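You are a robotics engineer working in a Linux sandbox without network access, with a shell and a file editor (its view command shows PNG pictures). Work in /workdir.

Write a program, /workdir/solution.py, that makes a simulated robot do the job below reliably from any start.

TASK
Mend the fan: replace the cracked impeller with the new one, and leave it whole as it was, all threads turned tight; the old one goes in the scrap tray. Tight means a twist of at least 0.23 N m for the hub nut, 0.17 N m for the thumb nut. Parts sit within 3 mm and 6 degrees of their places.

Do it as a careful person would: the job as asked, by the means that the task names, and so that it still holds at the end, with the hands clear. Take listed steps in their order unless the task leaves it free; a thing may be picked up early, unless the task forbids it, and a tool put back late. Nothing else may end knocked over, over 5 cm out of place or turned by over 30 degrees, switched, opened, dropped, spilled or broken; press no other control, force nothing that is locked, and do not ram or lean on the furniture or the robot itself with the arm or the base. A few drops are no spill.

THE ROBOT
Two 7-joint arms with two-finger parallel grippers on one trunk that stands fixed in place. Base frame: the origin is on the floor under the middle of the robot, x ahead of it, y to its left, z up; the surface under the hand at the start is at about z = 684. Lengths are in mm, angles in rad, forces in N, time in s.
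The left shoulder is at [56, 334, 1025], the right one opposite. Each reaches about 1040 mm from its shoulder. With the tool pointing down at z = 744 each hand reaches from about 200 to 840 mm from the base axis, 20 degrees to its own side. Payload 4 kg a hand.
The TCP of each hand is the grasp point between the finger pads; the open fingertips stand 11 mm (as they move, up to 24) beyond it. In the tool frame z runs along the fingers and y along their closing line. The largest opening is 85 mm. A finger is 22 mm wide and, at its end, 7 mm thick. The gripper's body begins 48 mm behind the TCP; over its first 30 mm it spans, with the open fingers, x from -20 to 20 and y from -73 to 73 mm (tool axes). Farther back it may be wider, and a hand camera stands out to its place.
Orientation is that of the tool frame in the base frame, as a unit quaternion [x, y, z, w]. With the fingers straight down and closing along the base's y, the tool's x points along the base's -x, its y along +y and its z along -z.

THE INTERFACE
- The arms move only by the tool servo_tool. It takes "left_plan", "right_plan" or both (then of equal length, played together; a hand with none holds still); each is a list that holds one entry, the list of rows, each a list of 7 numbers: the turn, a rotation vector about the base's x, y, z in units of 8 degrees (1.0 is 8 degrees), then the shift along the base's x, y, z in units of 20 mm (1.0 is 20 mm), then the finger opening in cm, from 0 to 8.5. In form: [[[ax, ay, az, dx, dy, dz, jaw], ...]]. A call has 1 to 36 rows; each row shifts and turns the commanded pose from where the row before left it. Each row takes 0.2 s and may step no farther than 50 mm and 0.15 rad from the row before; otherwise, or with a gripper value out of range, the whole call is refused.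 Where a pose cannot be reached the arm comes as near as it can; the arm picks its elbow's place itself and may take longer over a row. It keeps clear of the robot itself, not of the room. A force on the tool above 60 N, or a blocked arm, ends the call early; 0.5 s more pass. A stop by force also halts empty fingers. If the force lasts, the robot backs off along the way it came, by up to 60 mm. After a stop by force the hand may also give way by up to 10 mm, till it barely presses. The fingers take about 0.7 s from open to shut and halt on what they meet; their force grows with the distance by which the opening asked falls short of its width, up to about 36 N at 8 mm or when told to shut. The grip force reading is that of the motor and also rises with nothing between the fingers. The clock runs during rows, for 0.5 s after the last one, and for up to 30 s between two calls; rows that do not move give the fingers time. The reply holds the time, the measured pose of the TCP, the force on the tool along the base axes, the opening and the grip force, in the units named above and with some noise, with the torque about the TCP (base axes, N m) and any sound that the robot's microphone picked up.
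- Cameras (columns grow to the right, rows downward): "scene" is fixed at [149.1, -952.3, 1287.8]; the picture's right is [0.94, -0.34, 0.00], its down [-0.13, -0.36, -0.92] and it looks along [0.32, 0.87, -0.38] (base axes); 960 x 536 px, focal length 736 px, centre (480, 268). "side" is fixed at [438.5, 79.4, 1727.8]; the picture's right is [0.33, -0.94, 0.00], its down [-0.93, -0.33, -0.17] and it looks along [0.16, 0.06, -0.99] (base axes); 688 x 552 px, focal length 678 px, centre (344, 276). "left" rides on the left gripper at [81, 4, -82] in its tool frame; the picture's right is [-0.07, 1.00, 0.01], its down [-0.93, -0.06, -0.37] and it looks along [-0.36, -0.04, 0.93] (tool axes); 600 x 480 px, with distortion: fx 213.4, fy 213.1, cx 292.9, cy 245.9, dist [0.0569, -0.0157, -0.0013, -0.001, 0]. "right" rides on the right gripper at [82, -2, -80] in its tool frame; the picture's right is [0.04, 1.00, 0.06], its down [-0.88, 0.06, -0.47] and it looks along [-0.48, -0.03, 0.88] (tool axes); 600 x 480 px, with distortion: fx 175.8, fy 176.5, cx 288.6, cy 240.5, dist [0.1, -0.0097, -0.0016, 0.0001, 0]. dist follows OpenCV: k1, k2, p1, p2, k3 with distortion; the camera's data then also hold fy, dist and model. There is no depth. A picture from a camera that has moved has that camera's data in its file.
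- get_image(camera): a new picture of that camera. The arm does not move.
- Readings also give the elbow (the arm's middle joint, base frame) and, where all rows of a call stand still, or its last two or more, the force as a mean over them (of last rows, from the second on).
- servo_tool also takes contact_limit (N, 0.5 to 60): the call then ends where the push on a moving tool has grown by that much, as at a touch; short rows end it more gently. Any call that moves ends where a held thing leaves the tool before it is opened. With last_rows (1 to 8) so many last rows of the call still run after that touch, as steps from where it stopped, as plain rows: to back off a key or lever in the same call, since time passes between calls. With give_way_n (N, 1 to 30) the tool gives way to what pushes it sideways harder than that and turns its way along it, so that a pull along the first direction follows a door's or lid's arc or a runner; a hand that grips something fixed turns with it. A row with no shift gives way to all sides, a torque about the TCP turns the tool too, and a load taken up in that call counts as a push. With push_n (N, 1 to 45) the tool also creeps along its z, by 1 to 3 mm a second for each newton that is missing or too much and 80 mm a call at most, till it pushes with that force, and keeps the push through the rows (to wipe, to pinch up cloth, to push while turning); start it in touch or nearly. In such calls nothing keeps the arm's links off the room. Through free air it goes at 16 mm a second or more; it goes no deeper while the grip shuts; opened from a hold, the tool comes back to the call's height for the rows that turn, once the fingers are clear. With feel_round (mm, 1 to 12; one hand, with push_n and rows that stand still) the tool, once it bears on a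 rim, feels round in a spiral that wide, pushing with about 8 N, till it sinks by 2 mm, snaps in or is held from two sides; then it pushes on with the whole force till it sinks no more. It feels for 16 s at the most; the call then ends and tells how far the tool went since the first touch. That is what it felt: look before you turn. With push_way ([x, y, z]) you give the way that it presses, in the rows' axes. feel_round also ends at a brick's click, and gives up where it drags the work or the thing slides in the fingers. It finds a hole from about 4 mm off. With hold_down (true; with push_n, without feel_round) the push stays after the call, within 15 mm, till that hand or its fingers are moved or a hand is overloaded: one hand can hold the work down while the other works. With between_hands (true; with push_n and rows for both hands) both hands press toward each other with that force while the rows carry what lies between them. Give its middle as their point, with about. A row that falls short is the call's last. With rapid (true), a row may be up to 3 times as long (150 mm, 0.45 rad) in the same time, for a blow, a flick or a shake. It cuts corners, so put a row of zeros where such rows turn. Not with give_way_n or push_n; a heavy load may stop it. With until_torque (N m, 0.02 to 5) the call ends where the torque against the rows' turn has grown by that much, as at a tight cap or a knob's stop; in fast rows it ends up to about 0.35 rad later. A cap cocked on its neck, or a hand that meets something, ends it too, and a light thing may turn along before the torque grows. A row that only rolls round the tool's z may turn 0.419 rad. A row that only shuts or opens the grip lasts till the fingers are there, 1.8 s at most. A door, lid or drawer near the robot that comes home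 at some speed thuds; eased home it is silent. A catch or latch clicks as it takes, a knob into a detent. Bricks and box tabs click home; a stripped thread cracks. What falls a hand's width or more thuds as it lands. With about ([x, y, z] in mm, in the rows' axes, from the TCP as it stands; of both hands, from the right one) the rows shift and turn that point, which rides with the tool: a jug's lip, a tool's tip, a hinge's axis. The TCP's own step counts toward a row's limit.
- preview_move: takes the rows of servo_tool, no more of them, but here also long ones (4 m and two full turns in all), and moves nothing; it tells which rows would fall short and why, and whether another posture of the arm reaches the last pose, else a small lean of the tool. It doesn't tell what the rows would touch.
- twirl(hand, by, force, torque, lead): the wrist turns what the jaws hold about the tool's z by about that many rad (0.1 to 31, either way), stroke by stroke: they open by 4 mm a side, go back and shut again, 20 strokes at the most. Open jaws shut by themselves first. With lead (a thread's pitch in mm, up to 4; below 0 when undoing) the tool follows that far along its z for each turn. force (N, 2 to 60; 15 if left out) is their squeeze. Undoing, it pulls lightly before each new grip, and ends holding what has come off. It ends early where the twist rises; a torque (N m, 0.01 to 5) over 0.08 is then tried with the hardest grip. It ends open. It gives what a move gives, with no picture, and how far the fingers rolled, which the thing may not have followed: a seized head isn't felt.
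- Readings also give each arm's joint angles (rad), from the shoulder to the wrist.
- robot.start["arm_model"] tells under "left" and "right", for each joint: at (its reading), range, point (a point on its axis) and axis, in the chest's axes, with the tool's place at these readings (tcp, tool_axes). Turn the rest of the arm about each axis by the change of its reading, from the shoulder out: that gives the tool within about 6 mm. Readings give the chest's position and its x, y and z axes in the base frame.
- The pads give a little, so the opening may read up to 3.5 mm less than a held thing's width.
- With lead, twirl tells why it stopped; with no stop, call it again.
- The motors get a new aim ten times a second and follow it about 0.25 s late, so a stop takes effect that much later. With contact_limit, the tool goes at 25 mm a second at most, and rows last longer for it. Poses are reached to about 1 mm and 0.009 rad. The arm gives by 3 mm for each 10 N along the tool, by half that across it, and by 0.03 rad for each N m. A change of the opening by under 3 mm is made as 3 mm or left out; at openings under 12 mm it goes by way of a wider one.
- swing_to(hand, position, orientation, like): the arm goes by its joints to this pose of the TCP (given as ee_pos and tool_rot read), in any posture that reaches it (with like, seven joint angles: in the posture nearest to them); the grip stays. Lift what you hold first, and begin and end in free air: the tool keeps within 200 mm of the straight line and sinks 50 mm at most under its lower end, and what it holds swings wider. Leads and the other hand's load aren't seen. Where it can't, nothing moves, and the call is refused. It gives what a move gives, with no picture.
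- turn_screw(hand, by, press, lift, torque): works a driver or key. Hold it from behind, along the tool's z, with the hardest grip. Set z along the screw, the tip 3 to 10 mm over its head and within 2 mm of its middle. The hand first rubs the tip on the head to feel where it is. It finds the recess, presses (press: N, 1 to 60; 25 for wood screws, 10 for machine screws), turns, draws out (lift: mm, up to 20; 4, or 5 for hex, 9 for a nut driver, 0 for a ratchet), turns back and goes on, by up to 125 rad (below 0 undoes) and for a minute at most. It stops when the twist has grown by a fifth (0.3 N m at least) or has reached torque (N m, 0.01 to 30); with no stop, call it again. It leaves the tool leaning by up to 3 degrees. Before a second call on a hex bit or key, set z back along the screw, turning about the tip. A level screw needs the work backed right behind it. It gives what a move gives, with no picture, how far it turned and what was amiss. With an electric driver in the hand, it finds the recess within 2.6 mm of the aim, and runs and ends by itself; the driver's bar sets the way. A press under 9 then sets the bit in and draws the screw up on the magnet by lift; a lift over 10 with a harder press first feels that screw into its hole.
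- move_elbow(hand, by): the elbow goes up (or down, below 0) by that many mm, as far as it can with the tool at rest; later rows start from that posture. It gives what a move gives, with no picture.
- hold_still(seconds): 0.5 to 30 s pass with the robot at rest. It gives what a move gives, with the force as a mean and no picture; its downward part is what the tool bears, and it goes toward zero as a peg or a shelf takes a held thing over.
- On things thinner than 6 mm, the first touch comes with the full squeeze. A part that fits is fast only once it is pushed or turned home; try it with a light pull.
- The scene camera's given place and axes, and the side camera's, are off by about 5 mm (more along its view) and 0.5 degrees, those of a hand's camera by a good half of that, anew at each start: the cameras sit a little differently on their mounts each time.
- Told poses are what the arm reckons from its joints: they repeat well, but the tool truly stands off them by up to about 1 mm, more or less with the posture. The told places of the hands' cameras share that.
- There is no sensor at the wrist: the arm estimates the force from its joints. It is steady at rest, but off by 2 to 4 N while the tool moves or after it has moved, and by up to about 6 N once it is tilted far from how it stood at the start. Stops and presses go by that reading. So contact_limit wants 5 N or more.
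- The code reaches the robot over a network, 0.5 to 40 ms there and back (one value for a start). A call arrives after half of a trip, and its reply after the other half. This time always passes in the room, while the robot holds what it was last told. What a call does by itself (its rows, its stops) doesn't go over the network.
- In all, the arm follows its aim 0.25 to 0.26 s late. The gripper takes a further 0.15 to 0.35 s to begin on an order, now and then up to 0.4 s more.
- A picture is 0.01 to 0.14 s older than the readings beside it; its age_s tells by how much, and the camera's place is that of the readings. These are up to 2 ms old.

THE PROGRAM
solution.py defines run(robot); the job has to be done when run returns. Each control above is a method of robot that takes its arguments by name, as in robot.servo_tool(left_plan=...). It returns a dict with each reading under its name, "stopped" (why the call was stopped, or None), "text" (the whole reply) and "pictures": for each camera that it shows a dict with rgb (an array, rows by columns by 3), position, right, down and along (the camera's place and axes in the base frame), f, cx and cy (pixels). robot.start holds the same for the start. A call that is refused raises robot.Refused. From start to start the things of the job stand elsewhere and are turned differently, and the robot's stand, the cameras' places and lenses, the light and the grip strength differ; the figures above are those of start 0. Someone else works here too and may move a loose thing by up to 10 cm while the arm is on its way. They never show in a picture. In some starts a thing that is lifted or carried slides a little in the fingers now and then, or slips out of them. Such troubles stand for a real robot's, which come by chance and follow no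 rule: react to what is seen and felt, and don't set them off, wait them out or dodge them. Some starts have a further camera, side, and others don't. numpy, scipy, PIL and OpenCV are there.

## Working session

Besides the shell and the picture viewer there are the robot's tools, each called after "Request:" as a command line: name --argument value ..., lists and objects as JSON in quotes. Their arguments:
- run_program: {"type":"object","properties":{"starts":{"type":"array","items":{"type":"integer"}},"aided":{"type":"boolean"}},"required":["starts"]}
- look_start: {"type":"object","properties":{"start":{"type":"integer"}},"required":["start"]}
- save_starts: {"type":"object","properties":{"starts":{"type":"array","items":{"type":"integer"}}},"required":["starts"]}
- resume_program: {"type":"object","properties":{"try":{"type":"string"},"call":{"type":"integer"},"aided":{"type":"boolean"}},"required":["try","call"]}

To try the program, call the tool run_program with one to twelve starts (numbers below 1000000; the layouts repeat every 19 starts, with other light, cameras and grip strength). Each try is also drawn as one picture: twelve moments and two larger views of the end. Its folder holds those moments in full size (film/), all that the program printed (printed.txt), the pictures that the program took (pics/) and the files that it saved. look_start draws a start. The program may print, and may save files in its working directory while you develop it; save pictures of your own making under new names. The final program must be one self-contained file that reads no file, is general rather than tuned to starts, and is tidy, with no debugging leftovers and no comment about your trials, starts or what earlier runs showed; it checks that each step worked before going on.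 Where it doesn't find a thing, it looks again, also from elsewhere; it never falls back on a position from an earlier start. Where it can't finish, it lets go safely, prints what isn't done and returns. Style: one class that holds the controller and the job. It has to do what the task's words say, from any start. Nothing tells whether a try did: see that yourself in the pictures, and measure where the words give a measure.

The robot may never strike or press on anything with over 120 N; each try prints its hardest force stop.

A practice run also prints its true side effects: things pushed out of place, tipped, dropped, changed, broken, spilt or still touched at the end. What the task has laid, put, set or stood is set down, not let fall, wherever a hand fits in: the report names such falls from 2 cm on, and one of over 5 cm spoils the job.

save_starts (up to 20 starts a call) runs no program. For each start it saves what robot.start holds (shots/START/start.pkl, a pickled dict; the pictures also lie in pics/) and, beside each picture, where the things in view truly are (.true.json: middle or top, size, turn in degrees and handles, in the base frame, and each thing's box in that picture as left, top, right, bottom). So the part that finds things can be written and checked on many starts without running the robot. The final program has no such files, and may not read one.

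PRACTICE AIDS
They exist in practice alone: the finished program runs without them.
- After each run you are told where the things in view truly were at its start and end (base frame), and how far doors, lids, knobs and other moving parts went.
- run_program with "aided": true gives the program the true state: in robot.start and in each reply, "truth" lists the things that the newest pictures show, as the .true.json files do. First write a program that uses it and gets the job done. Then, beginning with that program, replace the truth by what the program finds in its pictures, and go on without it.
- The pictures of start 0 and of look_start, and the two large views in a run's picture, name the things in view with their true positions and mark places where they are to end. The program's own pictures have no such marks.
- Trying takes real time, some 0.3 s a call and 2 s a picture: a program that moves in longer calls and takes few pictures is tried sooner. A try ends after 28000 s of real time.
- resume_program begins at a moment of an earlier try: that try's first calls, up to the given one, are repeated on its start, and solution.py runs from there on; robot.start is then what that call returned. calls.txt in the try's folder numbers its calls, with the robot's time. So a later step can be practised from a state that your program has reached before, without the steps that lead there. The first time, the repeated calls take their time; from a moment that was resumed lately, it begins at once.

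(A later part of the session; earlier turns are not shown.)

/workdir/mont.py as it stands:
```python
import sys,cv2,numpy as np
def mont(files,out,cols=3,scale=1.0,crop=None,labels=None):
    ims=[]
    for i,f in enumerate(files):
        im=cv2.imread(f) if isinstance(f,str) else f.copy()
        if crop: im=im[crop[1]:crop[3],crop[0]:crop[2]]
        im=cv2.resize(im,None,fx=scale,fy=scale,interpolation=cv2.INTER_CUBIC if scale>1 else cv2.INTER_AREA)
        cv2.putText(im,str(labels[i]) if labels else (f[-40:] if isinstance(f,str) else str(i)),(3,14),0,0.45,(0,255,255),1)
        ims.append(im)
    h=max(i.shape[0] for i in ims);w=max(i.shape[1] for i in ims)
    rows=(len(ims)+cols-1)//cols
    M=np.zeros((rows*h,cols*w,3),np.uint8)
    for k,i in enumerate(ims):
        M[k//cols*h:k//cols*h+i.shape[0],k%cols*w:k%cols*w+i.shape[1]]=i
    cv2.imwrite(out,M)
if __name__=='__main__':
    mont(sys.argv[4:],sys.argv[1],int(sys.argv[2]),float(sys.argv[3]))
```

```bash
cd /workdir; grep -v "^roll -5.6" runs/006_start2/printed.txt | sed 's/the force on the tool changed.*//' | cut -c1-190 | head -120; tail -1 runs/006_start2/calls.txt; ls runs/006_start2/pics | grep png | tr '\n' ' '
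```

```text
move->[ 533.  103. 1000.] t 329.4 [532.4, 103.2, 1000.3] [ 0.11 -0.01 -9.52] F [0.1, 0.1, -1.5] M [0.19, 0.07, 0.12] w 23.6 70.4 j7 -3.026 
roll -4.50 t 333.8 [533.1, 102.6, 1000.7] [-0.07 -0.25 92.92] F [-0.5, 0.0, -0.5] M [0.09, 0.02, 0.13] w 23.6 70.6 j7 0.562 
move->[ 380.  100. 1000.] t 335.1 [379.7, 100.3, 999.7] [-0.07 -0.25 93.  ] F [-0.7, -0.1, -0.8] M [0.01, -0.16, 0.09] w 23.6 70.1 j7 0.325 
move->[380. 100. 856.] t 336.6 [379.6, 99.8, 855.6] [-0.16 -0.17 93.  ] F [-0.5, 0.8, -0.8] M [0.06, 0.04, 0.05] w 23.6 70.4 j7 0.124 
move->[380. 100. 845.] t 338.3 [379.9, 99.9, 851.9] [-0.16 -0.17 93.  ] F [-0.2, 0.0, 0.3] M [0.15, 0.01, 0.06] w 23.6 71.4 j7 0.119 ["stopped in row 6 (left hand): 
grip t 340.0 [379.9, 99.9, 851.9] [-0.16 -0.17 93.  ] F [-0.4, 0.0, -0.2] M [0.12, 0.03, 0.05] w 40.3 0.1 j7 0.119 
   TRUE thumb nut [379.0, 100.0, 834.0] 94.0 0 [826.0, 841.0]
   TRUE thumb nut [540.0, -44.0, 905.0] -87.0 0 [898.0, 913.0]
move->[ 380.  100. 1000.] t 341.4 [379.9, 99.4, 1000.4] [-0.07 -0.25 93.  ] F [0.7, 0.5, -0.4] M [-0.06, 0.01, 0.03] w 40.3 0.0 j7 0.33 
move->[540. -44. 950.] t 343.1 [540.0, -44.0, 949.7] [-0.24 -0.09 92.92] F [0.2, 0.5, -0.5] M [0.05, -0.06, 0.05] w 34.4 0.1 j7 0.461 
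roll -2.34 t 345.9 [540.1, -44.5, 950.1] [ -0.11   0.04 -41.22] F [0.7, -0.1, -0.4] M [0.2, 0.0, 0.09] w 34.4 0.1 j7 2.679 
move->[540.  -43.4 928. ] t 347.3 [540.3, -43.3, 928.7] [ -0.11   0.04 -40.96] F [0.9, 1.1, -0.2] M [-0.16, 0.21, -0.15] w 34.4 0.0 j7 2.656 
shut t 348.6 [540.5, -43.1, 928.9] [ -0.11   0.04 -40.96] F [1.2, 0.5, 0.0] M [0.19, -0.01, -0.26] w 24.5 70.4 j7 2.656 
roll 5.60 t 353.9 [540.0, -43.6, 930.0] [  0.01  -0.16 -80.18] F [-0.7, 1.0, -6.5] M [0.17, -0.27, 0.07] w 24.5 70.6 j7 -1.899 
  rise 1.1000000000000227
move->[540.  -43.4 930. ] t 355.4 [540.0, -43.6, 930.0] [  0.01  -0.16 -80.34] F [-0.1, -0.2, 0.4] M [-0.01, -0.04, -0.01] w 32.0 0.0 j7 -1.899 
shut t 361.8 [540.3, -42.9, 929.7] [  0.     0.   -41.22] F [0.6, 2.5, 0.7] M [-0.09, 0.03, 0.0] w 23.9 70.5 j7 2.665 
roll 5.60 t 367.2 [540.3, -43.5, 930.9] [ -0.07  -0.09 -80.34] F [1.3, 1.2, -4.1] M [0.09, 0.11, 0.1] w 23.9 71.3 j7 -1.93 
  rise 1.1999999999999318
move->[540.  -43.4 930.9] t 368.6 [540.5, -43.7, 930.7] [ -0.07  -0.09 -80.34] F [-0.6, 0.2, -0.2] M [0.14, -0.16, -0.03] w 30.4 0.1 j7 -1.932 
shut t 375.4 [540.4, -43.0, 930.2] [  0.21  -0.08 -40.96] F [2.2, 1.3, 0.3] M [0.43, 0.18, 0.03] w 23.9 71.4 j7 2.677 
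roll 5.60 t 380.8 [539.9, -43.2, 931.7] [  0.25  -0.06 -80.34] F [-0.2, 0.8, -3.3] M [0.18, -0.16, 0.02] w 23.9 70.7 j7 -1.929 
  rise 1.5
move->[540.  -43.4 931.7] t 382.2 [540.0, -43.2, 931.8] [  0.25  -0.06 -80.34] F [-0.1, 0.1, -0.3] M [0.1, -0.19, -0.15] w 30.8 0.0 j7 -1.93 
shut t 389.1 [540.8, -43.1, 931.4] [  0.     0.   -41.33] F [0.6, 1.1, -0.4] M [0.28, -0.06, -0.18] w 24.5 70.1 j7 2.686 
roll 5.60 t 394.4 [540.3, -44.0, 932.7] [  0.01  -0.16 -80.02] F [0.1, 0.5, -2.6] M [0.13, -0.18, 0.08] w 24.5 70.6 j7 -1.936 
  rise 1.3000000000000682
move->[540.  -43.4 932.7] t 395.9 [540.2, -43.8, 931.5] [ -0.07  -0.09 -80.1 ] F [-0.8, 0.2, -0.9] M [0.04, -0.21, 0.08] w 32.0 0.1 j7 -1.934 
shut t 402.6 [540.8, -43.3, 931.8] [  0.11  -0.04 -41.22] F [0.7, 0.9, -1.0] M [0.1, -0.05, -0.1] w 23.9 70.5 j7 2.684 
roll 5.60 t 407.9 [540.2, -44.2, 933.3] [ -0.32  -0.03 -80.02] F [1.7, 1.4, -2.8] M [-0.16, 0.34, -0.17] w 23.9 71.0 j7 -1.939 
  rise 1.5
move->[540.  -43.4 933.3] t 409.4 [540.4, -44.3, 932.7] [ -0.25   0.06 -80.02] F [1.1, 0.5, -1.1] M [-0.01, 0.17, -0.14] w 30.8 0.1 j7 -1.941 
shut t 416.0 [540.6, -42.9, 932.4] [  0.     0.   -41.22] F [1.7, 2.7, -0.1] M [-0.1, 0.0, 0.0] w 23.6 70.7 j7 2.698 
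roll 5.60 t 421.4 [540.2, -43.5, 933.7] [ -0.16  -0.01 -80.34] F [0.9, -0.3, -3.4] M [0.07, -0.03, 0.12] w 23.6 70.8 j7 -1.965 
  rise 1.3000000000000682
move->[540.  -43.4 933.7] t 422.9 [540.4, -43.6, 933.4] [ -0.16  -0.01 -80.34] F [-0.1, -0.2, 0.0] M [0.13, -0.04, 0.13] w 30.4 0.0 j7 -1.967 
shut t 429.6 [541.1, -43.5, 933.5] [  0.4    0.09 -40.96] F [-0.1, 0.8, -0.9] M [0.22, -0.01, 0.05] w 24.5 71.0 j7 2.655 
roll 5.60 t 434.9 [540.3, -44.3, 934.8] [  0.01  -0.16 -80.02] F [0.6, 0.3, -3.7] M [0.11, 0.01, -0.05] w 24.5 70.6 j7 -1.97 
  rise 1.2999999999999545
move->[540.  -43.4 934.8] t 436.4 [540.3, -44.3, 933.7] [  0.01  -0.16 -80.02] F [-0.2, -0.4, -0.3] M [0.13, -0.15, 0.02] w 32.0 0.1 j7 -1.969 
shut t 443.1 [540.7, -43.4, 933.7] [  0.4    0.09 -41.33] F [0.1, 1.0, -0.3] M [0.23, -0.14, -0.21] w 24.5 70.5 j7 2.662 
roll 5.60 t 448.4 [539.8, -43.9, 936.7] [  0.1   -0.24 -80.18] F [1.5, 0.0, -1.0] M [0.01, 0.4, 0.02] w 24.5 71.2 j7 -1.969 
  rise 3.0
move->[540.  -43.4 957.2] t 449.8 [540.4, -43.5, 957.0] [  0.18  -0.15 -80.34] F [0.1, 0.3, -0.8] M [-0.07, 0.06, -0.14] w 24.5 70.8 j7 -1.983 
   TRUE thumb nut [379.0, 100.0, 834.0] 94.0 0 [826.0, 841.0]
   TRUE thumb nut [541.0, -43.0, 934.0] -39.0 0 [927.0, 942.0]
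   TRUE finger guard [536.0, 30.0, 914.0] -87.0 0 [894.0, 934.0]
move->[ 540.  -44. 1000.] t 450.7 [540.1, -43.9, 999.9] [  0.07   0.09 -80.43] F [0.2, -0.7, 0.1] M [0.36, 0.0, -0.05] w 24.5 70.7 j7 -2.032 
roll -4.50 t 455.3 [540.7, -43.9, 999.4] [ 0.02 -0.11 21.79] F [0.3, 1.9, -0.3] M [-0.19, 0.24, 0.0] w 24.5 70.8 j7 1.796 
move->[ 380.   30. 1000.] t 457.0 [380.1, 30.5, 999.7] [-0.23 -0.    0.34] F [0.6, -0.6, -1.0] M [0.22, 0.1, 0.04] w 24.5 70.4 j7 1.899 
move->[380.  30. 860.] t 458.5 [379.3, 29.4, 859.2] [-0.11  0.11  0.34] F [0.5, 1.3, 0.3] M [-0.02, 0.1, -0.13] w 24.5 71.1 j7 1.74 
move->[380.  30. 845.] t 460.3 [380.0, 30.1, 855.7] [-0.11  0.11  0.34] F [-0.1, 1.6, 0.0] M [-0.09, 0.04, -0.13] w 24.5 70.5 j7 1.737 ["stopped in row 6 (left hand): 
grip t 461.8 [380.0, 30.1, 855.7] [-0.11  0.11  0.34] F [0.2, 1.5, -0.2] M [-0.13, 0.03, -0.13] w 44.8 0.1 j7 1.737 
move->[ 380.   30. 1000.] t 463.1 [380.7, 30.2, 999.8] [-0.11 -0.12  0.46] F [0.5, 0.8, -0.8] M [0.11, 0.02, -0.22] w 44.8 0.0 j7 1.908 
move->[ 537.5   30.5 1000. ] t 464.4 [537.6, 30.1, 999.5] [-0.46 -0.    0.23] F [0.2, -1.5, -0.7] M [0.37, -0.15, 0.01] w 44.8 0.0 j7 2.182 
   TRUE finger guard [536.0, 30.0, 914.0] -87.0 0 [894.0, 934.0]
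move->[537.5  30.5 960. ] t 465.3 [537.8, 30.0, 959.9] [-0.23  0.11  0.34] F [-0.2, 1.3, -0.3] M [-0.12, -0.16, 0.14] w 44.8 0.0 j7 2.15 
move->[537.5  30.5 930. ] t 468.3 [537.6, 29.6, 941.9] [-0.11  0.11  0.34] F [0.4, 2.5, 1.2] M [-0.14, 0.0, 0.05] w 44.8 0.3 j7 2.126 ["stopped in row 12 (left hand): 
move->[537.5  30.5 945.9] t 469.0 [537.7, 29.4, 946.3] [-0.11 -0.    0.34] F [0.4, 1.8, 0.1] M [-0.12, 0.1, 0.12] w 44.8 0.0 j7 2.129 
grip t 470.8 [537.8, 29.8, 945.9] [-0.11 -0.    0.34] F [-0.1, 0.8, -0.8] M [0.08, -0.07, 0.06] w 26.5 70.3 j7 2.129 
move->[537.5  30.5 970.9] t 472.3 [537.2, 29.4, 970.9] [-0.11 -0.    0.34] F [0.4, 1.4, -1.4] M [0.02, 0.24, -0.12] w 26.5 70.6 j7 2.149 
   TRUE finger guard [535.0, 29.0, 939.0] -87.0 0 [919.0, 959.0]
move->[ 537.5   30.5 1020.9] t 473.4 [537.5, 30.1, 1021.1] [-0.11 -0.    0.34] F [-0.2, 0.7, 0.2] M [0.16, -0.05, -0.07] w 26.5 71.1 j7 2.192 
move->[ 360.  -90. 1020.] t 475.9 [380.0, -76.5, 1020.1] [-0.11 -0.    0.34] F [-0.1, 0.9, -0.8] M [0.0, -0.03, -0.2] w 26.5 70.8 j7 1.808 ['left hand out of reach, approached as far as the 
move->[360. -90. 885.] t 478.1 [373.2, -81.1, 975.3] [-0.11 -0.    0.34] F [-1.0, -0.2, -1.6] M [0.19, -0.07, 0.01] w 26.5 70.4 j7 1.531 ['left hand out of reach, approached as far as the ar
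move->[360. -90. 860.] t 495.2 [373.1, -81.1, 975.2] [-0.11 -0.    0.34] F [-1.0, -0.1, -1.6] M [0.18, -0.07, 0.0] w 26.5 70.2 j7 1.531 
grip t 496.9 [373.1, -81.1, 975.2] [-0.11 -0.    0.34] F [-0.9, -0.1, -1.4] M [0.2, -0.05, 0.01] w 50.4 0.0 j7 1.531 ['heard: thud']
   TRUE finger guard [371.0, -81.0, 846.0] -87.0 0 [826.0, 866.0]
move->[380. -90. 950.] t 498.4 [383.4, -81.0, 1018.7] [ 0.34 -0.23  0.34] F [-0.8, 0.8, -1.4] M [-0.05, -0.06, -0.08] w 85.1 0.0 j7 1.599 ['left hand out of reach, approached as far as the a
move->[350. -90. 950.] t 500.3 [349.4, -90.2, 950.2] [44.64  0.36  0.09] F [-2.2, -0.1, -1.1] M [0.21, -0.29, 0.07] w 85.1 0.0 j7 0.721 
move->[350. -90. 900.] t 501.3 [349.2, -90.6, 900.0] [44.64  0.42  0.04] F [-0.7, 0.4, 0.4] M [0.26, -0.06, -0.13] w 85.1 0.0 j7 0.613 
move->[ 350.  -90. 1000.] t 503.2 [348.7, -90.1, 999.9] [44.58  0.42  0.04] F [-1.6, -0.1, -1.6] M [0.28, -0.39, 0.01] w 85.1 0.0 j7 0.843 
move->[ 570.   30. 1000.] t 505.1 [568.7, 29.5, 999.4] [-0.8  -0.11 -0.46] F [-0.9, -0.9, 0.1] M [0.4, -0.29, 0.22] w 85.1 0.1 j7 2.135 
move->[537.  30. 950.] t 506.6 [535.7, 29.7, 949.5] [-0.46  0.12 -0.34] F [0.2, 0.7, -0.6] M [-0.01, 0.1, -0.15] w 40.0 0.0 j7 1.977 
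   TRUE hub nut [537.0, 30.0, 905.0] -87.0 0 [897.0, 913.0]
   TRUE cracked impeller [538.0, 30.0, 884.0] -87.0 0 [871.0, 897.0]
roll -0.82 t 507.9 [535.9, 29.5, 949.3] [ -0.07   0.41 -47.65] F [0.1, 0.0, -1.0] M [0.16, 0.04, 0.03] w 40.0 0.1 j7 2.751 
move->[537.  30. 926.] t 510.2 [536.1, 29.5, 926.5] [ -0.02   0.51 -48.01] F [-0.8, 0.7, -0.7] M [0.0, -0.28, 0.2] w 40.0 0.1 j7 2.731 
shut t 511.5 [537.1, 30.0, 926.8] [  0.02   0.62 -47.9 ] F [1.7, 1.7, 0.4] M [-0.01, -0.05, 0.25] w 25.2 71.0 j7 2.731 
roll 5.60 t 516.6 [536.4, 29.6, 928.1] [  0.32   0.17 -86.92] F [3.2, 1.8, -6.7] M [0.18, 0.22, 0.09] w 25.2 71.5 j7 -1.628 
  rise 1.3000000000000682
move->[537.   30.  928.1] t 518.1 [535.9, 29.3, 928.4] [  0.32   0.17 -86.92] F [1.4, 0.8, 0.1] M [0.15, 0.14, 0.08] w 31.7 0.1 j7 -1.63 
shut t 524.3 [537.0, 30.3, 929.1] [ -0.01   0.26 -47.8 ] F [2.2, 1.8, 0.8] M [0.08, -0.1, -0.01] w 25.2 71.0 j7 2.731 
roll 5.60 t 529.5 [536.5, 29.2, 930.4] [  0.24   0.09 -86.92] F [0.9, 2.0, -5.2] M [-0.07, -0.15, 0.07] w 25.2 70.9 j7 -1.63 
  rise 1.2999999999999545
move->[537.   30.  930.4] t 530.9 [536.2, 29.2, 930.4] [  0.32   0.33 -87.  ] F [-0.1, 1.1, -0.6] M [-0.08, -0.09, 0.11] w 32.0 0.0 j7 -1.632 
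shut t 537.5 [537.2, 30.1, 930.1] [ -0.01   0.26 -47.8 ] F [1.7, 2.4, -0.6] M [0.03, -0.18, 0.03] w 25.2 70.4 j7 2.744 
roll 5.60 t 542.6 [536.5, 29.4, 931.6] [  0.16   0.17 -86.92] F [1.4, 1.6, -3.8] M [0.16, 0.01, -0.09] w 25.2 70.8 j7 -1.593 
  rise 1.5
move->[537.   30.  931.6] t 544.1 [536.0, 29.5, 931.2] [  0.24   0.25 -87.08] F [-0.5, 0.7, 0.3] M [0.02, -0.06, -0.18] w 32.8 0.0 j7 -1.593 
shut t 550.5 [536.9, 29.9, 931.0] [  0.03   0.36 -47.8 ] F [1.3, 1.4, -0.8] M [0.05, -0.35, 0.03] w 25.2 70.9 j7 2.726 
roll 5.60 t 555.6 [536.6, 29.4, 932.5] [  0.24   0.25 -86.76] F [4.2, 3.5, -5.4] M [-0.11, 0.31, -0.12] w 25.2 70.9 j7 -1.593 
  rise 1.5
move->[537.   30.  932.5] t 557.0 [536.7, 29.2, 931.7] [  0.16   0.17 -87.25] F [-0.4, 1.5, -1.7] M [0.03, -0.08, -0.16] w 31.7 0.1 j7 -1.59 
shut t 563.3 [537.0, 29.9, 932.0] [  0.22   0.78 -47.9 ] F [1.4, 2.7, -0.8] M [0.06, -0.27, -0.2] w 25.2 71.1 j7 2.73 
roll 5.60 t 568.4 [536.6, 29.4, 933.4] [  0.32   0.33 -87.08] F [0.7, 3.2, -5.2] M [-0.2, -0.05, -0.13] w 25.2 71.2 j7 -1.59 
  rise 1.3999999999999773
move->[537.   30.  933.4] t 569.8 [536.5, 29.4, 932.4] [  0.32   0.33 -87.  ] F [-0.2, 0.7, -0.5] M [-0.1, -0.03, -0.14] w 32.0 0.0 j7 -1.592 
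shut t 576.6 [536.9, 30.1, 932.6] [ -0.19   0.71 -47.8 ] F [2.3, 1.6, -0.2] M [0.03, 0.13, 0.04] w 24.8 70.9 j7 2.731 
roll 5.60 t 581.6 [536.3, 29.7, 933.9] [  0.07   0.25 -86.76] F [1.7, 1.3, -3.0] M [0.19, -0.1, -0.02] w 24.8 70.3 j7 -1.593 
  rise 1.2999999999999545
move->[537.   30.  933.9] t 583.1 [536.2, 28.9, 933.2] [  0.07   0.25 -86.92] F [0.9, 0.5, -0.7] M [-0.04, 0.15, -0.05] w 31.7 0.0 j7 -1.595 
shut t 589.6 [536.8, 30.3, 933.2] [ -0.02   0.51 -47.65] F [0.5, 2.0, 1.3] M [0.08, -0.24, -0.06] w 25.2 71.1 j7 2.728 
roll 5.60 t 594.7 [536.7, 29.5, 934.5] [ -0.09   0.24 -86.68] F [3.8, 2.2, -4.1] M [0.41, 0.16, -0.16] w 25.2 71.1 j7 -1.599 
  rise 1.2999999999999545
move->[537.   30.  934.5] t 596.1 [536.2, 28.8, 934.4] [  0.15   0.49 -87.08] F [-0.9, -0.5, -0.4] M [0.28, -0.16, 0.06] w 32.8 0.0 j7 -1.597 
shut t 602.5 [536.9, 29.8, 934.1] [  0.17   0.68 -47.65] F [2.0, 2.3, -1.3] M [0.09, -0.2, -0.02] w 25.2 70.7 j7 2.726 
roll 5.60 t 607.6 [536.0, 29.2, 937.1] [  0.4    0.25 -87.  ] F [1.0, -0.3, 1.3] M [0.14, -0.11, 0.21] w 25.2 70.5 j7 -1.593 
  rise 3.0
   TRUE hub nut [536.0, 30.0, 914.0] -41.0 2 [905.0, 922.0]
   TRUE cracked impeller [538.0, 30.0, 884.0] -87.0 0 [871.0, 897.0]
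move->[537.   30.  957.6] t 609.1 [536.1, 29.5, 956.6] [  0.23   0.41 -87.25] F [2.1, 0.1, -0.8] M [0.1, 0.17, -0.14] w 25.2 70.9 j7 -1.611 
   TRUE hub nut [536.0, 30.0, 933.0] -41.0 2 [924.0, 942.0]
move->[ 537.   30. 1000.] t 610.2 [535.9, 29.6, 999.1] [  0.31   0.49 -87.25] F [-1.6, 0.1, -0.7] M [0.09, -0.4, -0.04] w 25.2 70.7 j7 -1.655 
roll -4.50 t 614.6 [536.2, 29.4, 998.6] [-0.24  0.08 15.29] F [-0.1, 0.1, 0.2] M [0.13, -0.05, 0.19] w 25.2 70.7 j7 1.84 
move->[ 340.  170. 1000.] t 616.6 [339.2, 169.5, 998.6] [-0.46  0.23 -0.34] F [-0.6, 0.5, 0.8] M [0.05, -0.07, 0.13] w 25.2 71.2 j7 1.934 
move->[340. 170. 860.] t 617.9 [338.6, 169.2, 858.8] [-0.46  0.35 -0.35] F [-0.6, 0.4, 0.2] M [0.03, -0.17, -0.11] w 25.2 70.5 j7 1.702 
move->[340. 170. 845.] t 619.2 [339.4, 168.7, 857.3] [-0.46  0.23 -0.23] F [-0.7, 0.4, 0.4] M [0.04, -0.21, -0.18] w 25.2 70.8 j7 1.7 ["stopped in row 4 (left hand): 
grip t 620.7 [339.4, 168.7, 857.3] [-0.46  0.23 -0.34] F [-0.8, 0.2, 0.3] M [0.05, -0.22, -0.18] w 44.8 0.1 j7 1.7 
move->[ 340.  170. 1000.] t 622.0 [338.8, 169.0, 1000.1] [-0.46  0.12 -0.34] F [-0.1, 0.2, -2.4] M [0.07, -0.02, -0.1] w 44.8 0.2 j7 1.953 
255 667.0 s get_image
123_left.png 164_left.png 174_left.png 176_left.png 180_left.png 182_left.png 191_left.png 193_left.png 196_left.png 199_left.png 201_left.png 238_left.png 240_left.png 248_left.png 250_left.png 252_left.png 256_left.png 265_left.png 267_scene.png 272_left.png 274_left.png 276_left.png 278_left.png 281_left.png 284_right.png 286_right.png 289_right.png 
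```

```bash
cd /workdir; grep "out of reach" runs/006_start2/printed.txt | sed 's/.*out of reach//' | cut -c1-300;  grep -A16 "t 622.0" runs/006_start2/printed.txt | sed 's/the force on the tool changed.*//' | cut -c1-170; P=runs/006_start2/pics; python3 - <<'E'
from mont import mont
P='runs/006_start2/pics/'
mont([P+n+'.png' for n in '164_left 176_left 182_left 193_left 196_left 199_left 201_left 240_left 250_left 265_left 276_left 278_left 281_left 286_right 289_right'.split()],'v/a.png',4,1.3,crop=(110,0,490,360))
E
```

```text
, approached as far as the arm can: row 6 (row 6: the arm would meet the other arm; short by 24.0 mm and 0.0 rad)']
, approached as far as the arm can: row 2 (row 2: the arm would meet the other arm; short by 23.0 mm and 0.0 rad)']
, approached as far as the arm can: row 2 (row 2: the arm would meet the other arm; short by 17.0 mm and 0.0 rad)']
, approached as far as the arm can: row 6 (row 6: joint 4 at its end (1 is at the shoulder); short by 9.0 mm and 0.105 rad)']
, approached as far as the arm can: row 1 (row 1: joint 4 at its end (1 is at the shoulder); short by 20.0 mm and 0.0 rad)']
move->[ 340.  170. 1000.] t 622.0 [338.8, 169.0, 1000.1] [-0.46  0.12 -0.34] F [-0.1, 0.2, -2.4] M [0.07, -0.02, -0.1] w 44.8 0.2 j7 1.953 
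move->[570.  30. 970.] t 624.7 [569.5, 29.3, 969.9] [-0.46  0.12 -0.34] F [-0.1, -0.6, -0.7] M [0.19, -0.1, -0.07] w 84.8 0.1 j7 2.159 
move->[537.  30. 940.] t 626.9 [536.4, 29.1, 939.8] [-0.46  0.23 -0.34] F [-1.0, 0.6, 0.7] M [-0.01, -0.1, -0.02] w 40.0 0.0 j7 2.046 
   TRUE cracked impeller [538.0, 30.0, 884.0] -87.0 0 [871.0, 897.0]
move->[537.  30. 900.] t 631.2 [536.9, 30.0, 909.5] [-0.46  0.23 -0.34] F [-1.3, -0.1, 1.1] M [0.26, -0.09, -0.02] w 40.3 0.2 j7 2.025 ["stopped in row 19 (left hand): 
move->[537.  30. 912.] t 632.0 [536.7, 29.8, 911.4] [-0.46  0.23 -0.34] F [-0.5, -0.7, -0.4] M [0.23, -0.04, -0.13] w 40.0 0.1 j7 2.026 
grip t 633.7 [536.7, 29.8, 911.5] [-0.46  0.23 -0.34] F [-0.1, -0.4, 0.0] M [0.16, -0.02, -0.15] w 31.7 71.0 j7 2.026 
move->[537.  30. 914.] t 634.5 [536.8, 29.8, 913.5] [-0.46  0.23 -0.34] F [-0.1, 0.0, -0.6] M [0.04, -0.14, -0.13] w 31.7 70.8 j7 2.028 
move->[537.  30. 916.] t 635.2 [536.9, 29.8, 915.7] [-0.46  0.23 -0.34] F [-0.3, 0.6, -0.8] M [0.05, -0.15, -0.1] w 31.7 70.8 j7 2.03 
move->[537.  30. 918.] t 635.9 [536.8, 29.7, 917.4] [-0.46  0.23 -0.34] F [-0.1, 0.0, -1.0] M [0.17, -0.04, -0.13] w 31.7 70.5 j7 2.032 
move->[537.  30. 920.] t 636.6 [536.5, 29.6, 919.7] [-0.46  0.23 -0.34] F [-0.5, 0.5, -1.5] M [0.12, -0.12, -0.09] w 31.7 70.5 j7 2.033 
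move->[537.  30. 922.] t 637.3 [536.7, 29.7, 921.8] [-0.46  0.23 -0.34] F [-1.3, 0.9, -1.7] M [0.03, -0.15, -0.14] w 31.7 71.1 j7 2.035 
move->[537.  30. 924.] t 638.0 [536.9, 29.8, 923.8] [-0.46  0.23 -0.34] F [-0.6, 0.6, -0.7] M [0.05, -0.09, -0.08] w 31.7 71.0 j7 2.037 
move->[537.  30. 964.] t 640.3 [536.8, 28.9, 963.7] [-0.34  0.23 -0.46] F [-0.4, -0.2, -1.2] M [0.08, 0.0, -0.15] w 31.7 70.7 j7 2.075 
   TRUE cracked impeller [538.0, 29.0, 936.0] -88.0 0 [923.0, 949.0]
move->[537.  30. 994.] t 641.1 [536.4, 29.6, 993.8] [-0.46  0.23 -0.34] F [0.4, 0.9, 0.0] M [0.18, 0.09, -0.01] w 31.7 71.1 j7 2.101 
move->[469. 262. 990.] t 643.0 [468.5, 261.0, 989.4] [-0.34  0.12 -0.34] F [-0.2, 0.4, -0.8] M [0.11, 0.01, -0.15] w 31.7 70.3 j7 2.285 
```

View /workdir/v/a.png

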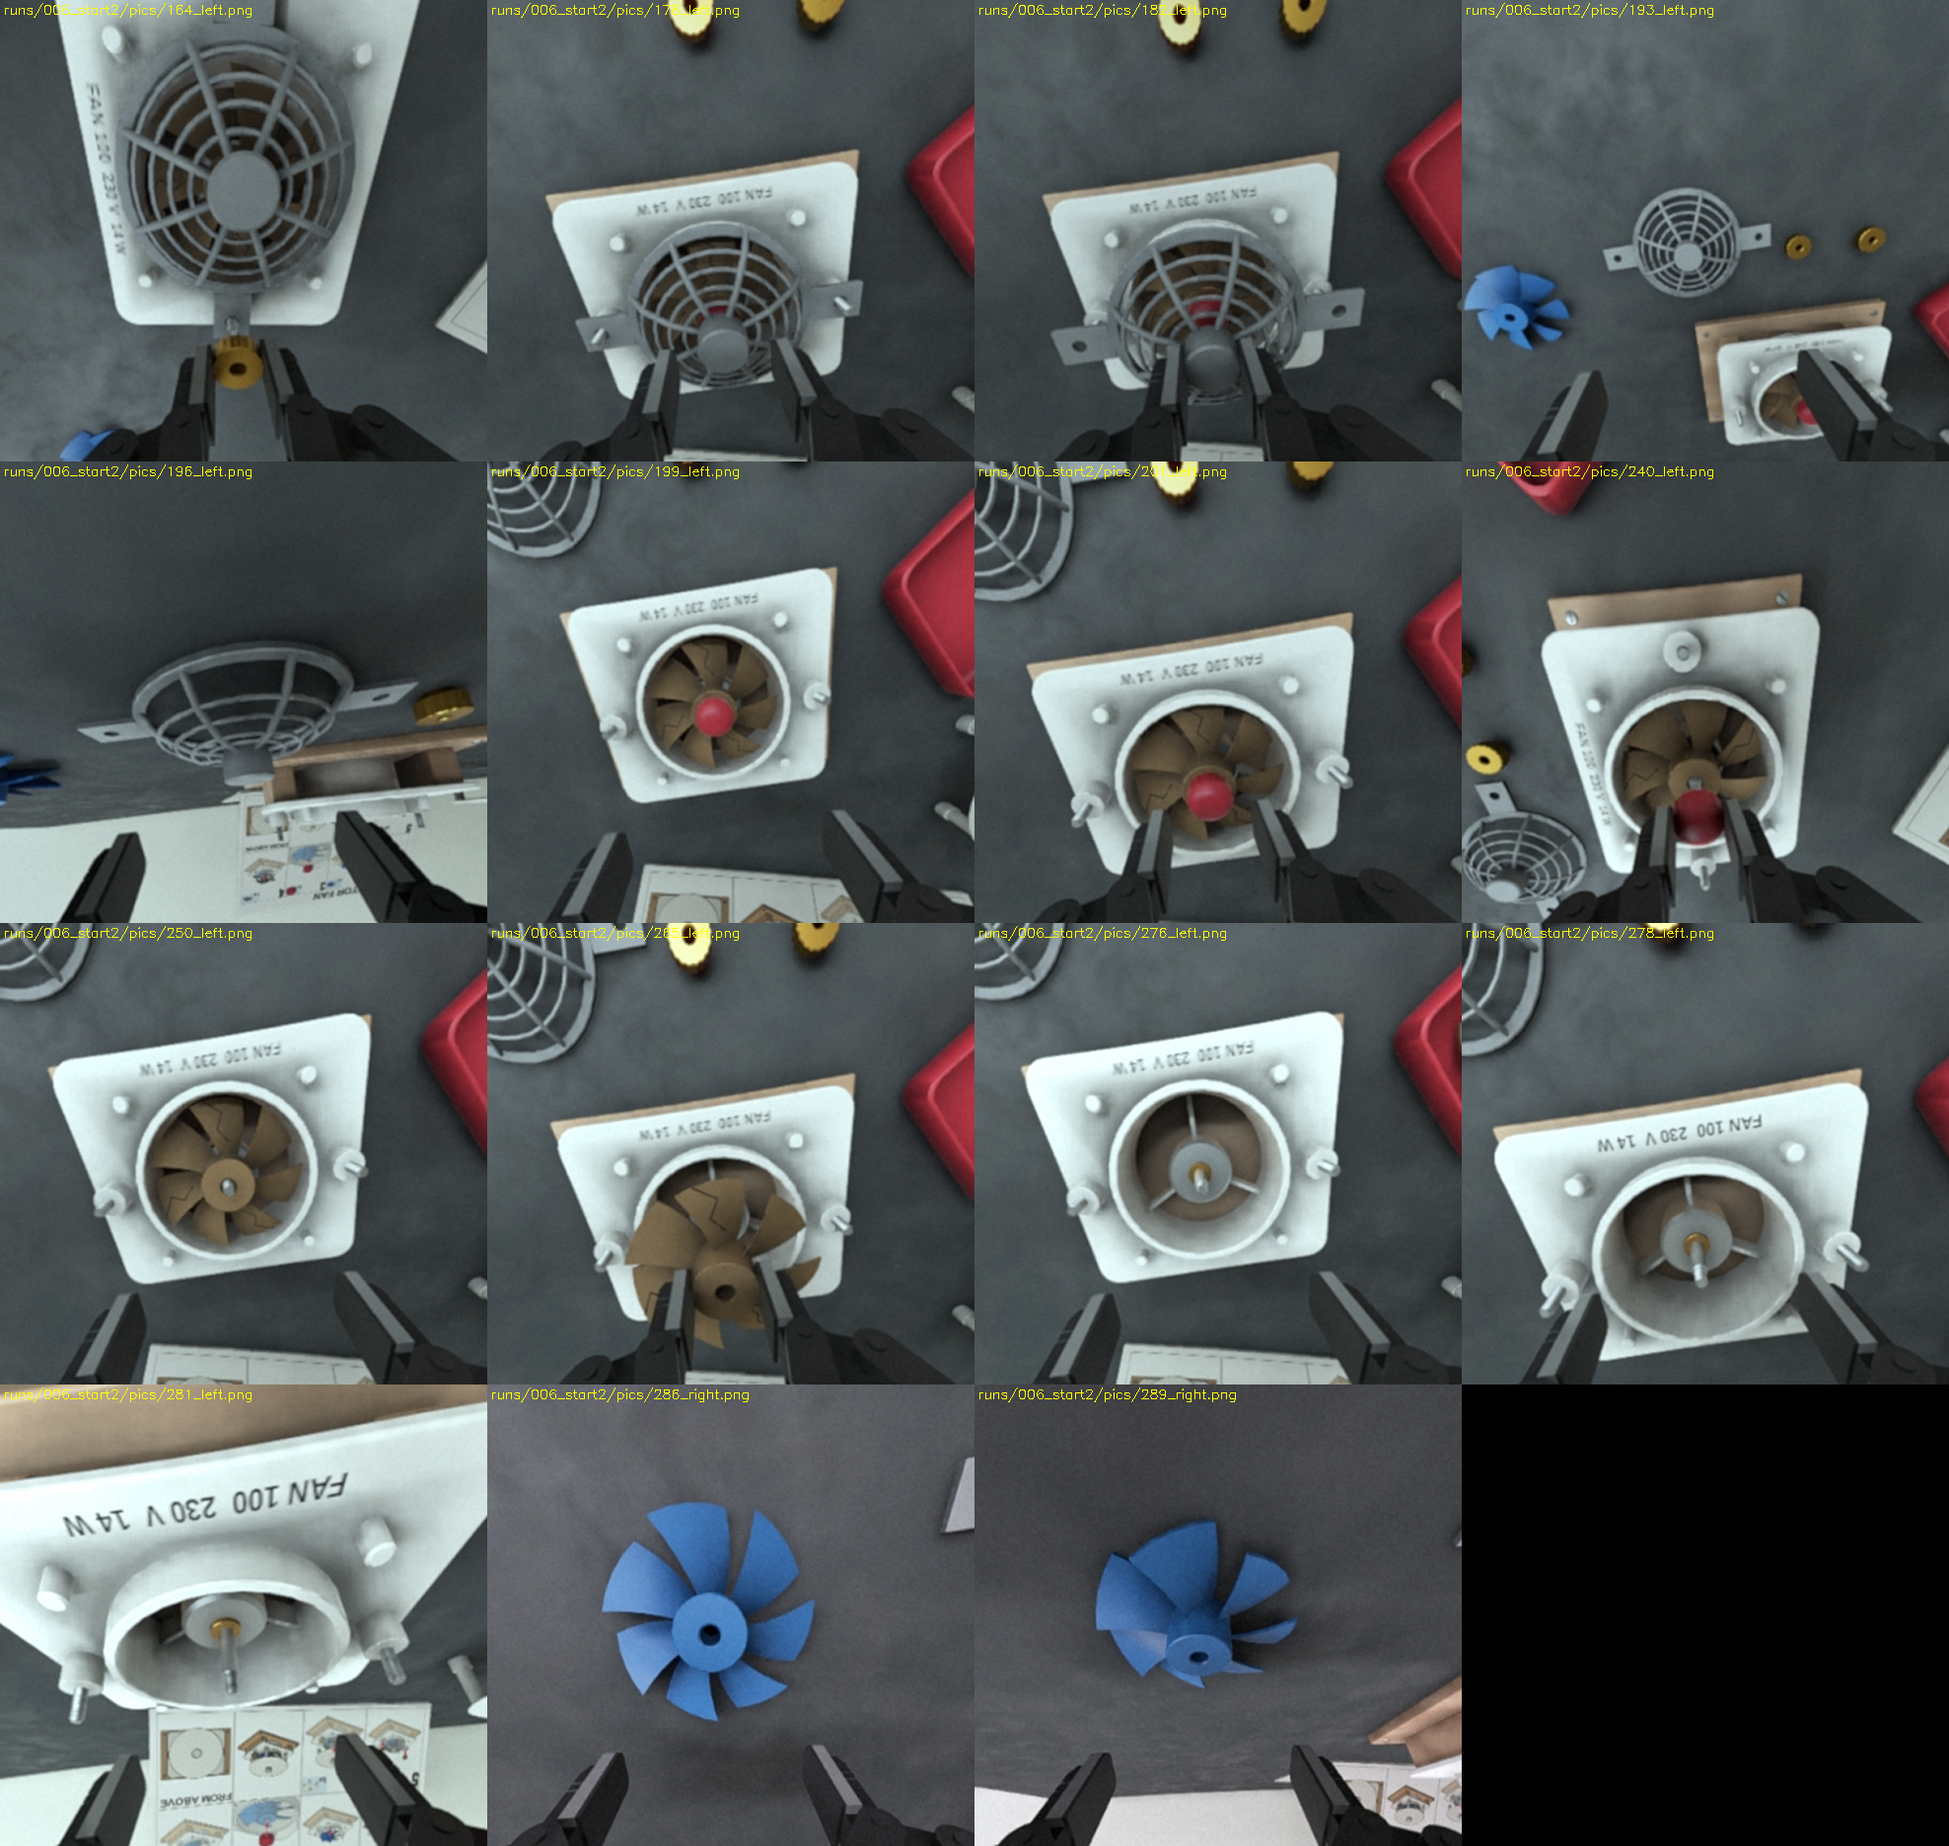

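Request:
save_starts --starts '[19,21,23,28,42,47,61,66,80,26,29,37,32,1004,1009,50013,99,118,22,24]'

```text
shots/19: start.pkl, pics/000_scene.true.json, pics/000_right.true.json, pics/000_left.true.json, pics/000_side.true.json
shots/21: start.pkl, pics/000_scene.true.json, pics/000_right.true.json, pics/000_left.true.json, pics/000_side.true.json
shots/23: start.pkl, pics/000_scene.true.json, pics/000_right.true.json, pics/000_left.true.json, pics/000_side.true.json
shots/28: start.pkl, pics/000_scene.true.json, pics/000_right.true.json, pics/000_left.true.json, pics/000_side.true.json
shots/42: start.pkl, pics/000_scene.true.json, pics/000_right.true.json, pics/000_left.true.json, pics/000_side.true.json
shots/47: start.pkl, pics/000_scene.true.json, pics/000_right.true.json, pics/000_left.true.json, pics/000_side.true.json
shots/61: start.pkl, pics/000_scene.true.json, pics/000_right.true.json, pics/000_left.true.json, pics/000_side.true.json
shots/66: start.pkl, pics/000_scene.true.json, pics/000_right.true.json, pics/000_left.true.json, pics/000_side.true.json
shots/80: start.pkl, pics/000_scene.true.json, pics/000_right.true.json, pics/000_left.true.json, pics/000_side.true.json
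shots/26: start.pkl, pics/000_scene.true.json, pics/000_right.true.json, pics/000_left.true.json, pics/000_side.true.json
shots/29: start.pkl, pics/000_scene.true.json, pics/000_right.true.json, pics/000_left.true.json, pics/000_side.true.json
shots/37: start.pkl, pics/000_scene.true.json, pics/000_right.true.json, pics/000_left.true.json, pics/000_side.true.json
shots/32: start.pkl, pics/000_scene.true.json, pics/000_right.true.json, pics/000_left.true.json, pics/000_side.true.json
shots/1004: start.pkl, pics/000_scene.true.json, pics/000_right.true.json, pics/000_left.true.json, pics/000_side.true.json
shots/1009: start.pkl, pics/000_scene.true.json, pics/000_right.true.json, pics/000_left.true.json, pics/000_side.true.json
shots/50013: start.pkl, pics/000_scene.true.json, pics/000_right.true.json, pics/000_left.true.json, pics/000_side.true.json
shots/99: start.pkl, pics/000_scene.true.json, pics/000_right.true.json, pics/000_left.true.json, pics/000_side.true.json
shots/118: start.pkl, pics/000_scene.true.json, pics/000_right.true.json, pics/000_left.true.json, pics/000_side.true.json
shots/22: start.pkl, pics/000_scene.true.json, pics/000_right.true.json, pics/000_left.true.json, pics/000_side.true.json
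shots/24: start.pkl, pics/000_scene.true.json, pics/000_right.true.json, pics/000_left.true.json, pics/000_side.true.json
```

```bash
cd /workdir; cat > dev/truth.py <<'E'
import json,glob,pickle,os,numpy as np
def truth(s):
    d={}
    for f in glob.glob(f'/workdir/shots/{s}/pics/*.true.json'):
        for t in json.load(open(f))['things']:
            if 'centre' in t: d[t['name']]=t
    return d
def start(s): return pickle.load(open(f'/workdir/shots/{s}/start.pkl','rb'))
def allstarts(): return sorted(map(int,os.listdir('/workdir/shots')),key=lambda s:(s%19,s))
if __name__=='__main__':
  for s in allstarts():
    d=truth(s); st=start(s); D=d['front disc']; c=D['centre']; top=D['foot_top_z'][1]
    r=[np.linalg.norm(np.array([c[0],c[1],top+10+310])-[60,y,1025]) for y in(330,-330)]
    tab=d['new impeller']['foot_top_z'][0]
    print(s%19,s,c[:2],D['size'][0],top-tab,tab,D['yaw'],np.round(r),'imp',d['new impeller']['centre'][:2],d['new impeller']['tilt'],'tray',d.get('scrap tray',{}).get('centre',[])[:2],len(st['pictures']),[round(st['pictures'][h]['f']) for h in('left','right')])
E
python3 dev/truth.py | sed 's/\.0//g'
```

```text
0 0 [647, 120] 145 119 684 -87 [631. 746.] imp [509, 305] 0 tray [656, -84] 4 [213, 176]
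0 19 [647, 120] 145 119 684 -87 [631. 746.] imp [509, 305] 0 tray [656, -84] 4 [212, 237]
1 1 [518, 3] 145 117 649 -90 [566. 570.] imp [369, -304] 0 tray [510, 270] 4 [209, 228]
2 2 [537, 30] 167 137 826 -87 [620. 651.] imp [421, -267] 0 tray [469, 262] 4 [203, 197]
2 21 [537, 30] 167 137 826 -87 [620. 651.] imp [421, -267] 0 tray [469, 262] 4 [252, 219]
2 1009 [537, 30] 167 137 826 -87 [620. 651.] imp [421, -267] 0 tray [469, 262] 4 [213, 185]
3 3 [556, -148] 159 144 851 -96 [747. 603.] imp [478, 146] 0 tray [] 4 [230, 183]
3 22 [556, -148] 159 144 851 -96 [747. 603.] imp [478, 146] 0 tray [] 4 [238, 206]
4 4 [639, 3] 163 151 803 -84 [710. 713.] imp [436, 120] 0 tray [] 4 [215, 205]
4 23 [639, 3] 163 151 803 -84 [710. 713.] imp [436, 120] 0 tray [684, -240] 4 [197, 262]
4 42 [639, 3] 163 151 803 -84 [710. 713.] imp [436, 120] 0 tray [684, -240] 4 [198, 188]
4 61 [639, 3] 163 151 803 -84 [710. 713.] imp [436, 120] 0 tray [684, -239] 4 [215, 181]
4 80 [639, 3] 163 151 803 -84 [710. 713.] imp [436, 120] 0 tray [684, -239] 4 [276, 185]
4 99 [639, 3] 163 151 803 -84 [710. 713.] imp [436, 120] 0 tray [] 4 [229, 206]
4 118 [639, 3] 163 151 803 -84 [710. 713.] imp [436, 120] 0 tray [] 4 [193, 227]
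5 5 [550, 89] 163 126 765 -90 [577. 671.] imp [456, -204] 0 tray [516, 394] 4 [215, 198]
5 24 [550, 89] 163 126 765 -90 [577. 671.] imp [456, -204] 0 tray [516, 394] 4 [208, 267]
5 50013 [550, 89] 163 126 765 -90 [577. 671.] imp [456, -204] 0 tray [516, 394] 4 [197, 171]
6 6 [630, -54] 145 115 700 -95 [696. 643.] imp [628, 253] 0 tray [657, -339] 4 [175, 199]
7 7 [560, -66] 145 135 704 -92 [652. 581.] imp [708, 284] 0 tray [586, -438] 4 [167, 208]
7 26 [560, -67] 145 135 704 -92 [652. 581.] imp [708, 284] 0 tray [] 4 [267, 193]
8 8 [571, -91] 155 139 714 -92 [678. 583.] imp [632, -314] 0 tray [530, 151] 4 [246, 223]
9 9 [671, -136] 163 151 784 -95 [802. 681.] imp [565, -403] 0 tray [671, 78] 4 [258, 222]
9 28 [671, -136] 163 151 784 -95 [802. 681.] imp [565, -403] 0 tray [] 4 [229, 232]
9 47 [671, -136] 163 151 784 -95 [802. 681.] imp [565, -402] 0 tray [671, 78] 4 [192, 239]
9 66 [671, -136] 163 151 784 -95 [802. 681.] imp [565, -402] 0 tray [671, 78] 4 [199, 204]
10 10 [520, -95] 143 113 654 -92 [629. 520.] imp [526, -432] 0 tray [399, 276] 4 [204, 220]
10 29 [520, -95] 143 113 654 -92 [629. 520.] imp [526, -432] 0 tray [399, 276] 4 [245, 190]
11 11 [572, 52] 157 144 804 -93 [631. 683.] imp [456, -267] 0 tray [664, 237] 4 [175, 252]
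12 12 [563, -96] 142 128 745 -91 [680. 580.] imp [426, -5] 0 tray [588, -281] 4 [209, 193]
13 13 [601, -1] 149 115 620 -91 [635. 634.] imp [523, -357] 0 tray [541, 364] 4 [197, 212]
13 32 [601, -1] 149 115 620 -91 [635. 634.] imp [523, -357] 0 tray [541, 364] 4 [211, 194]
14 14 [543, 88] 159 136 802 -84 [588. 680.] imp [568, 248] 0 tray [] 4 [209, 197]
15 15 [589, 109] 150 123 654 -86 [578. 691.] imp [627, -147] 0 tray [603, 328] 4 [194, 193]
16 16 [614, 36] 144 119 690 -91 [636. 672.] imp [577, 214] 0 tray [455, -137] 4 [213, 216]
16 1004 [614, 36] 144 119 690 -91 [636. 672.] imp [577, 214] 0 tray [455, -137] 4 [230, 240]
17 17 [570, 93] 154 125 740 -84 [585. 682.] imp [526, 390] 0 tray [600, -147] 4 [194, 230]
18 18 [459, -130] 152 118 657 -97 [613. 452.] imp [505, 27] 0 tray [345, -426] 4 [211, 232]
18 37 [459, -130] 152 118 657 -97 [613. 452.] imp [505, 27] 0 tray [345, -426] 4 [160, 192]
```

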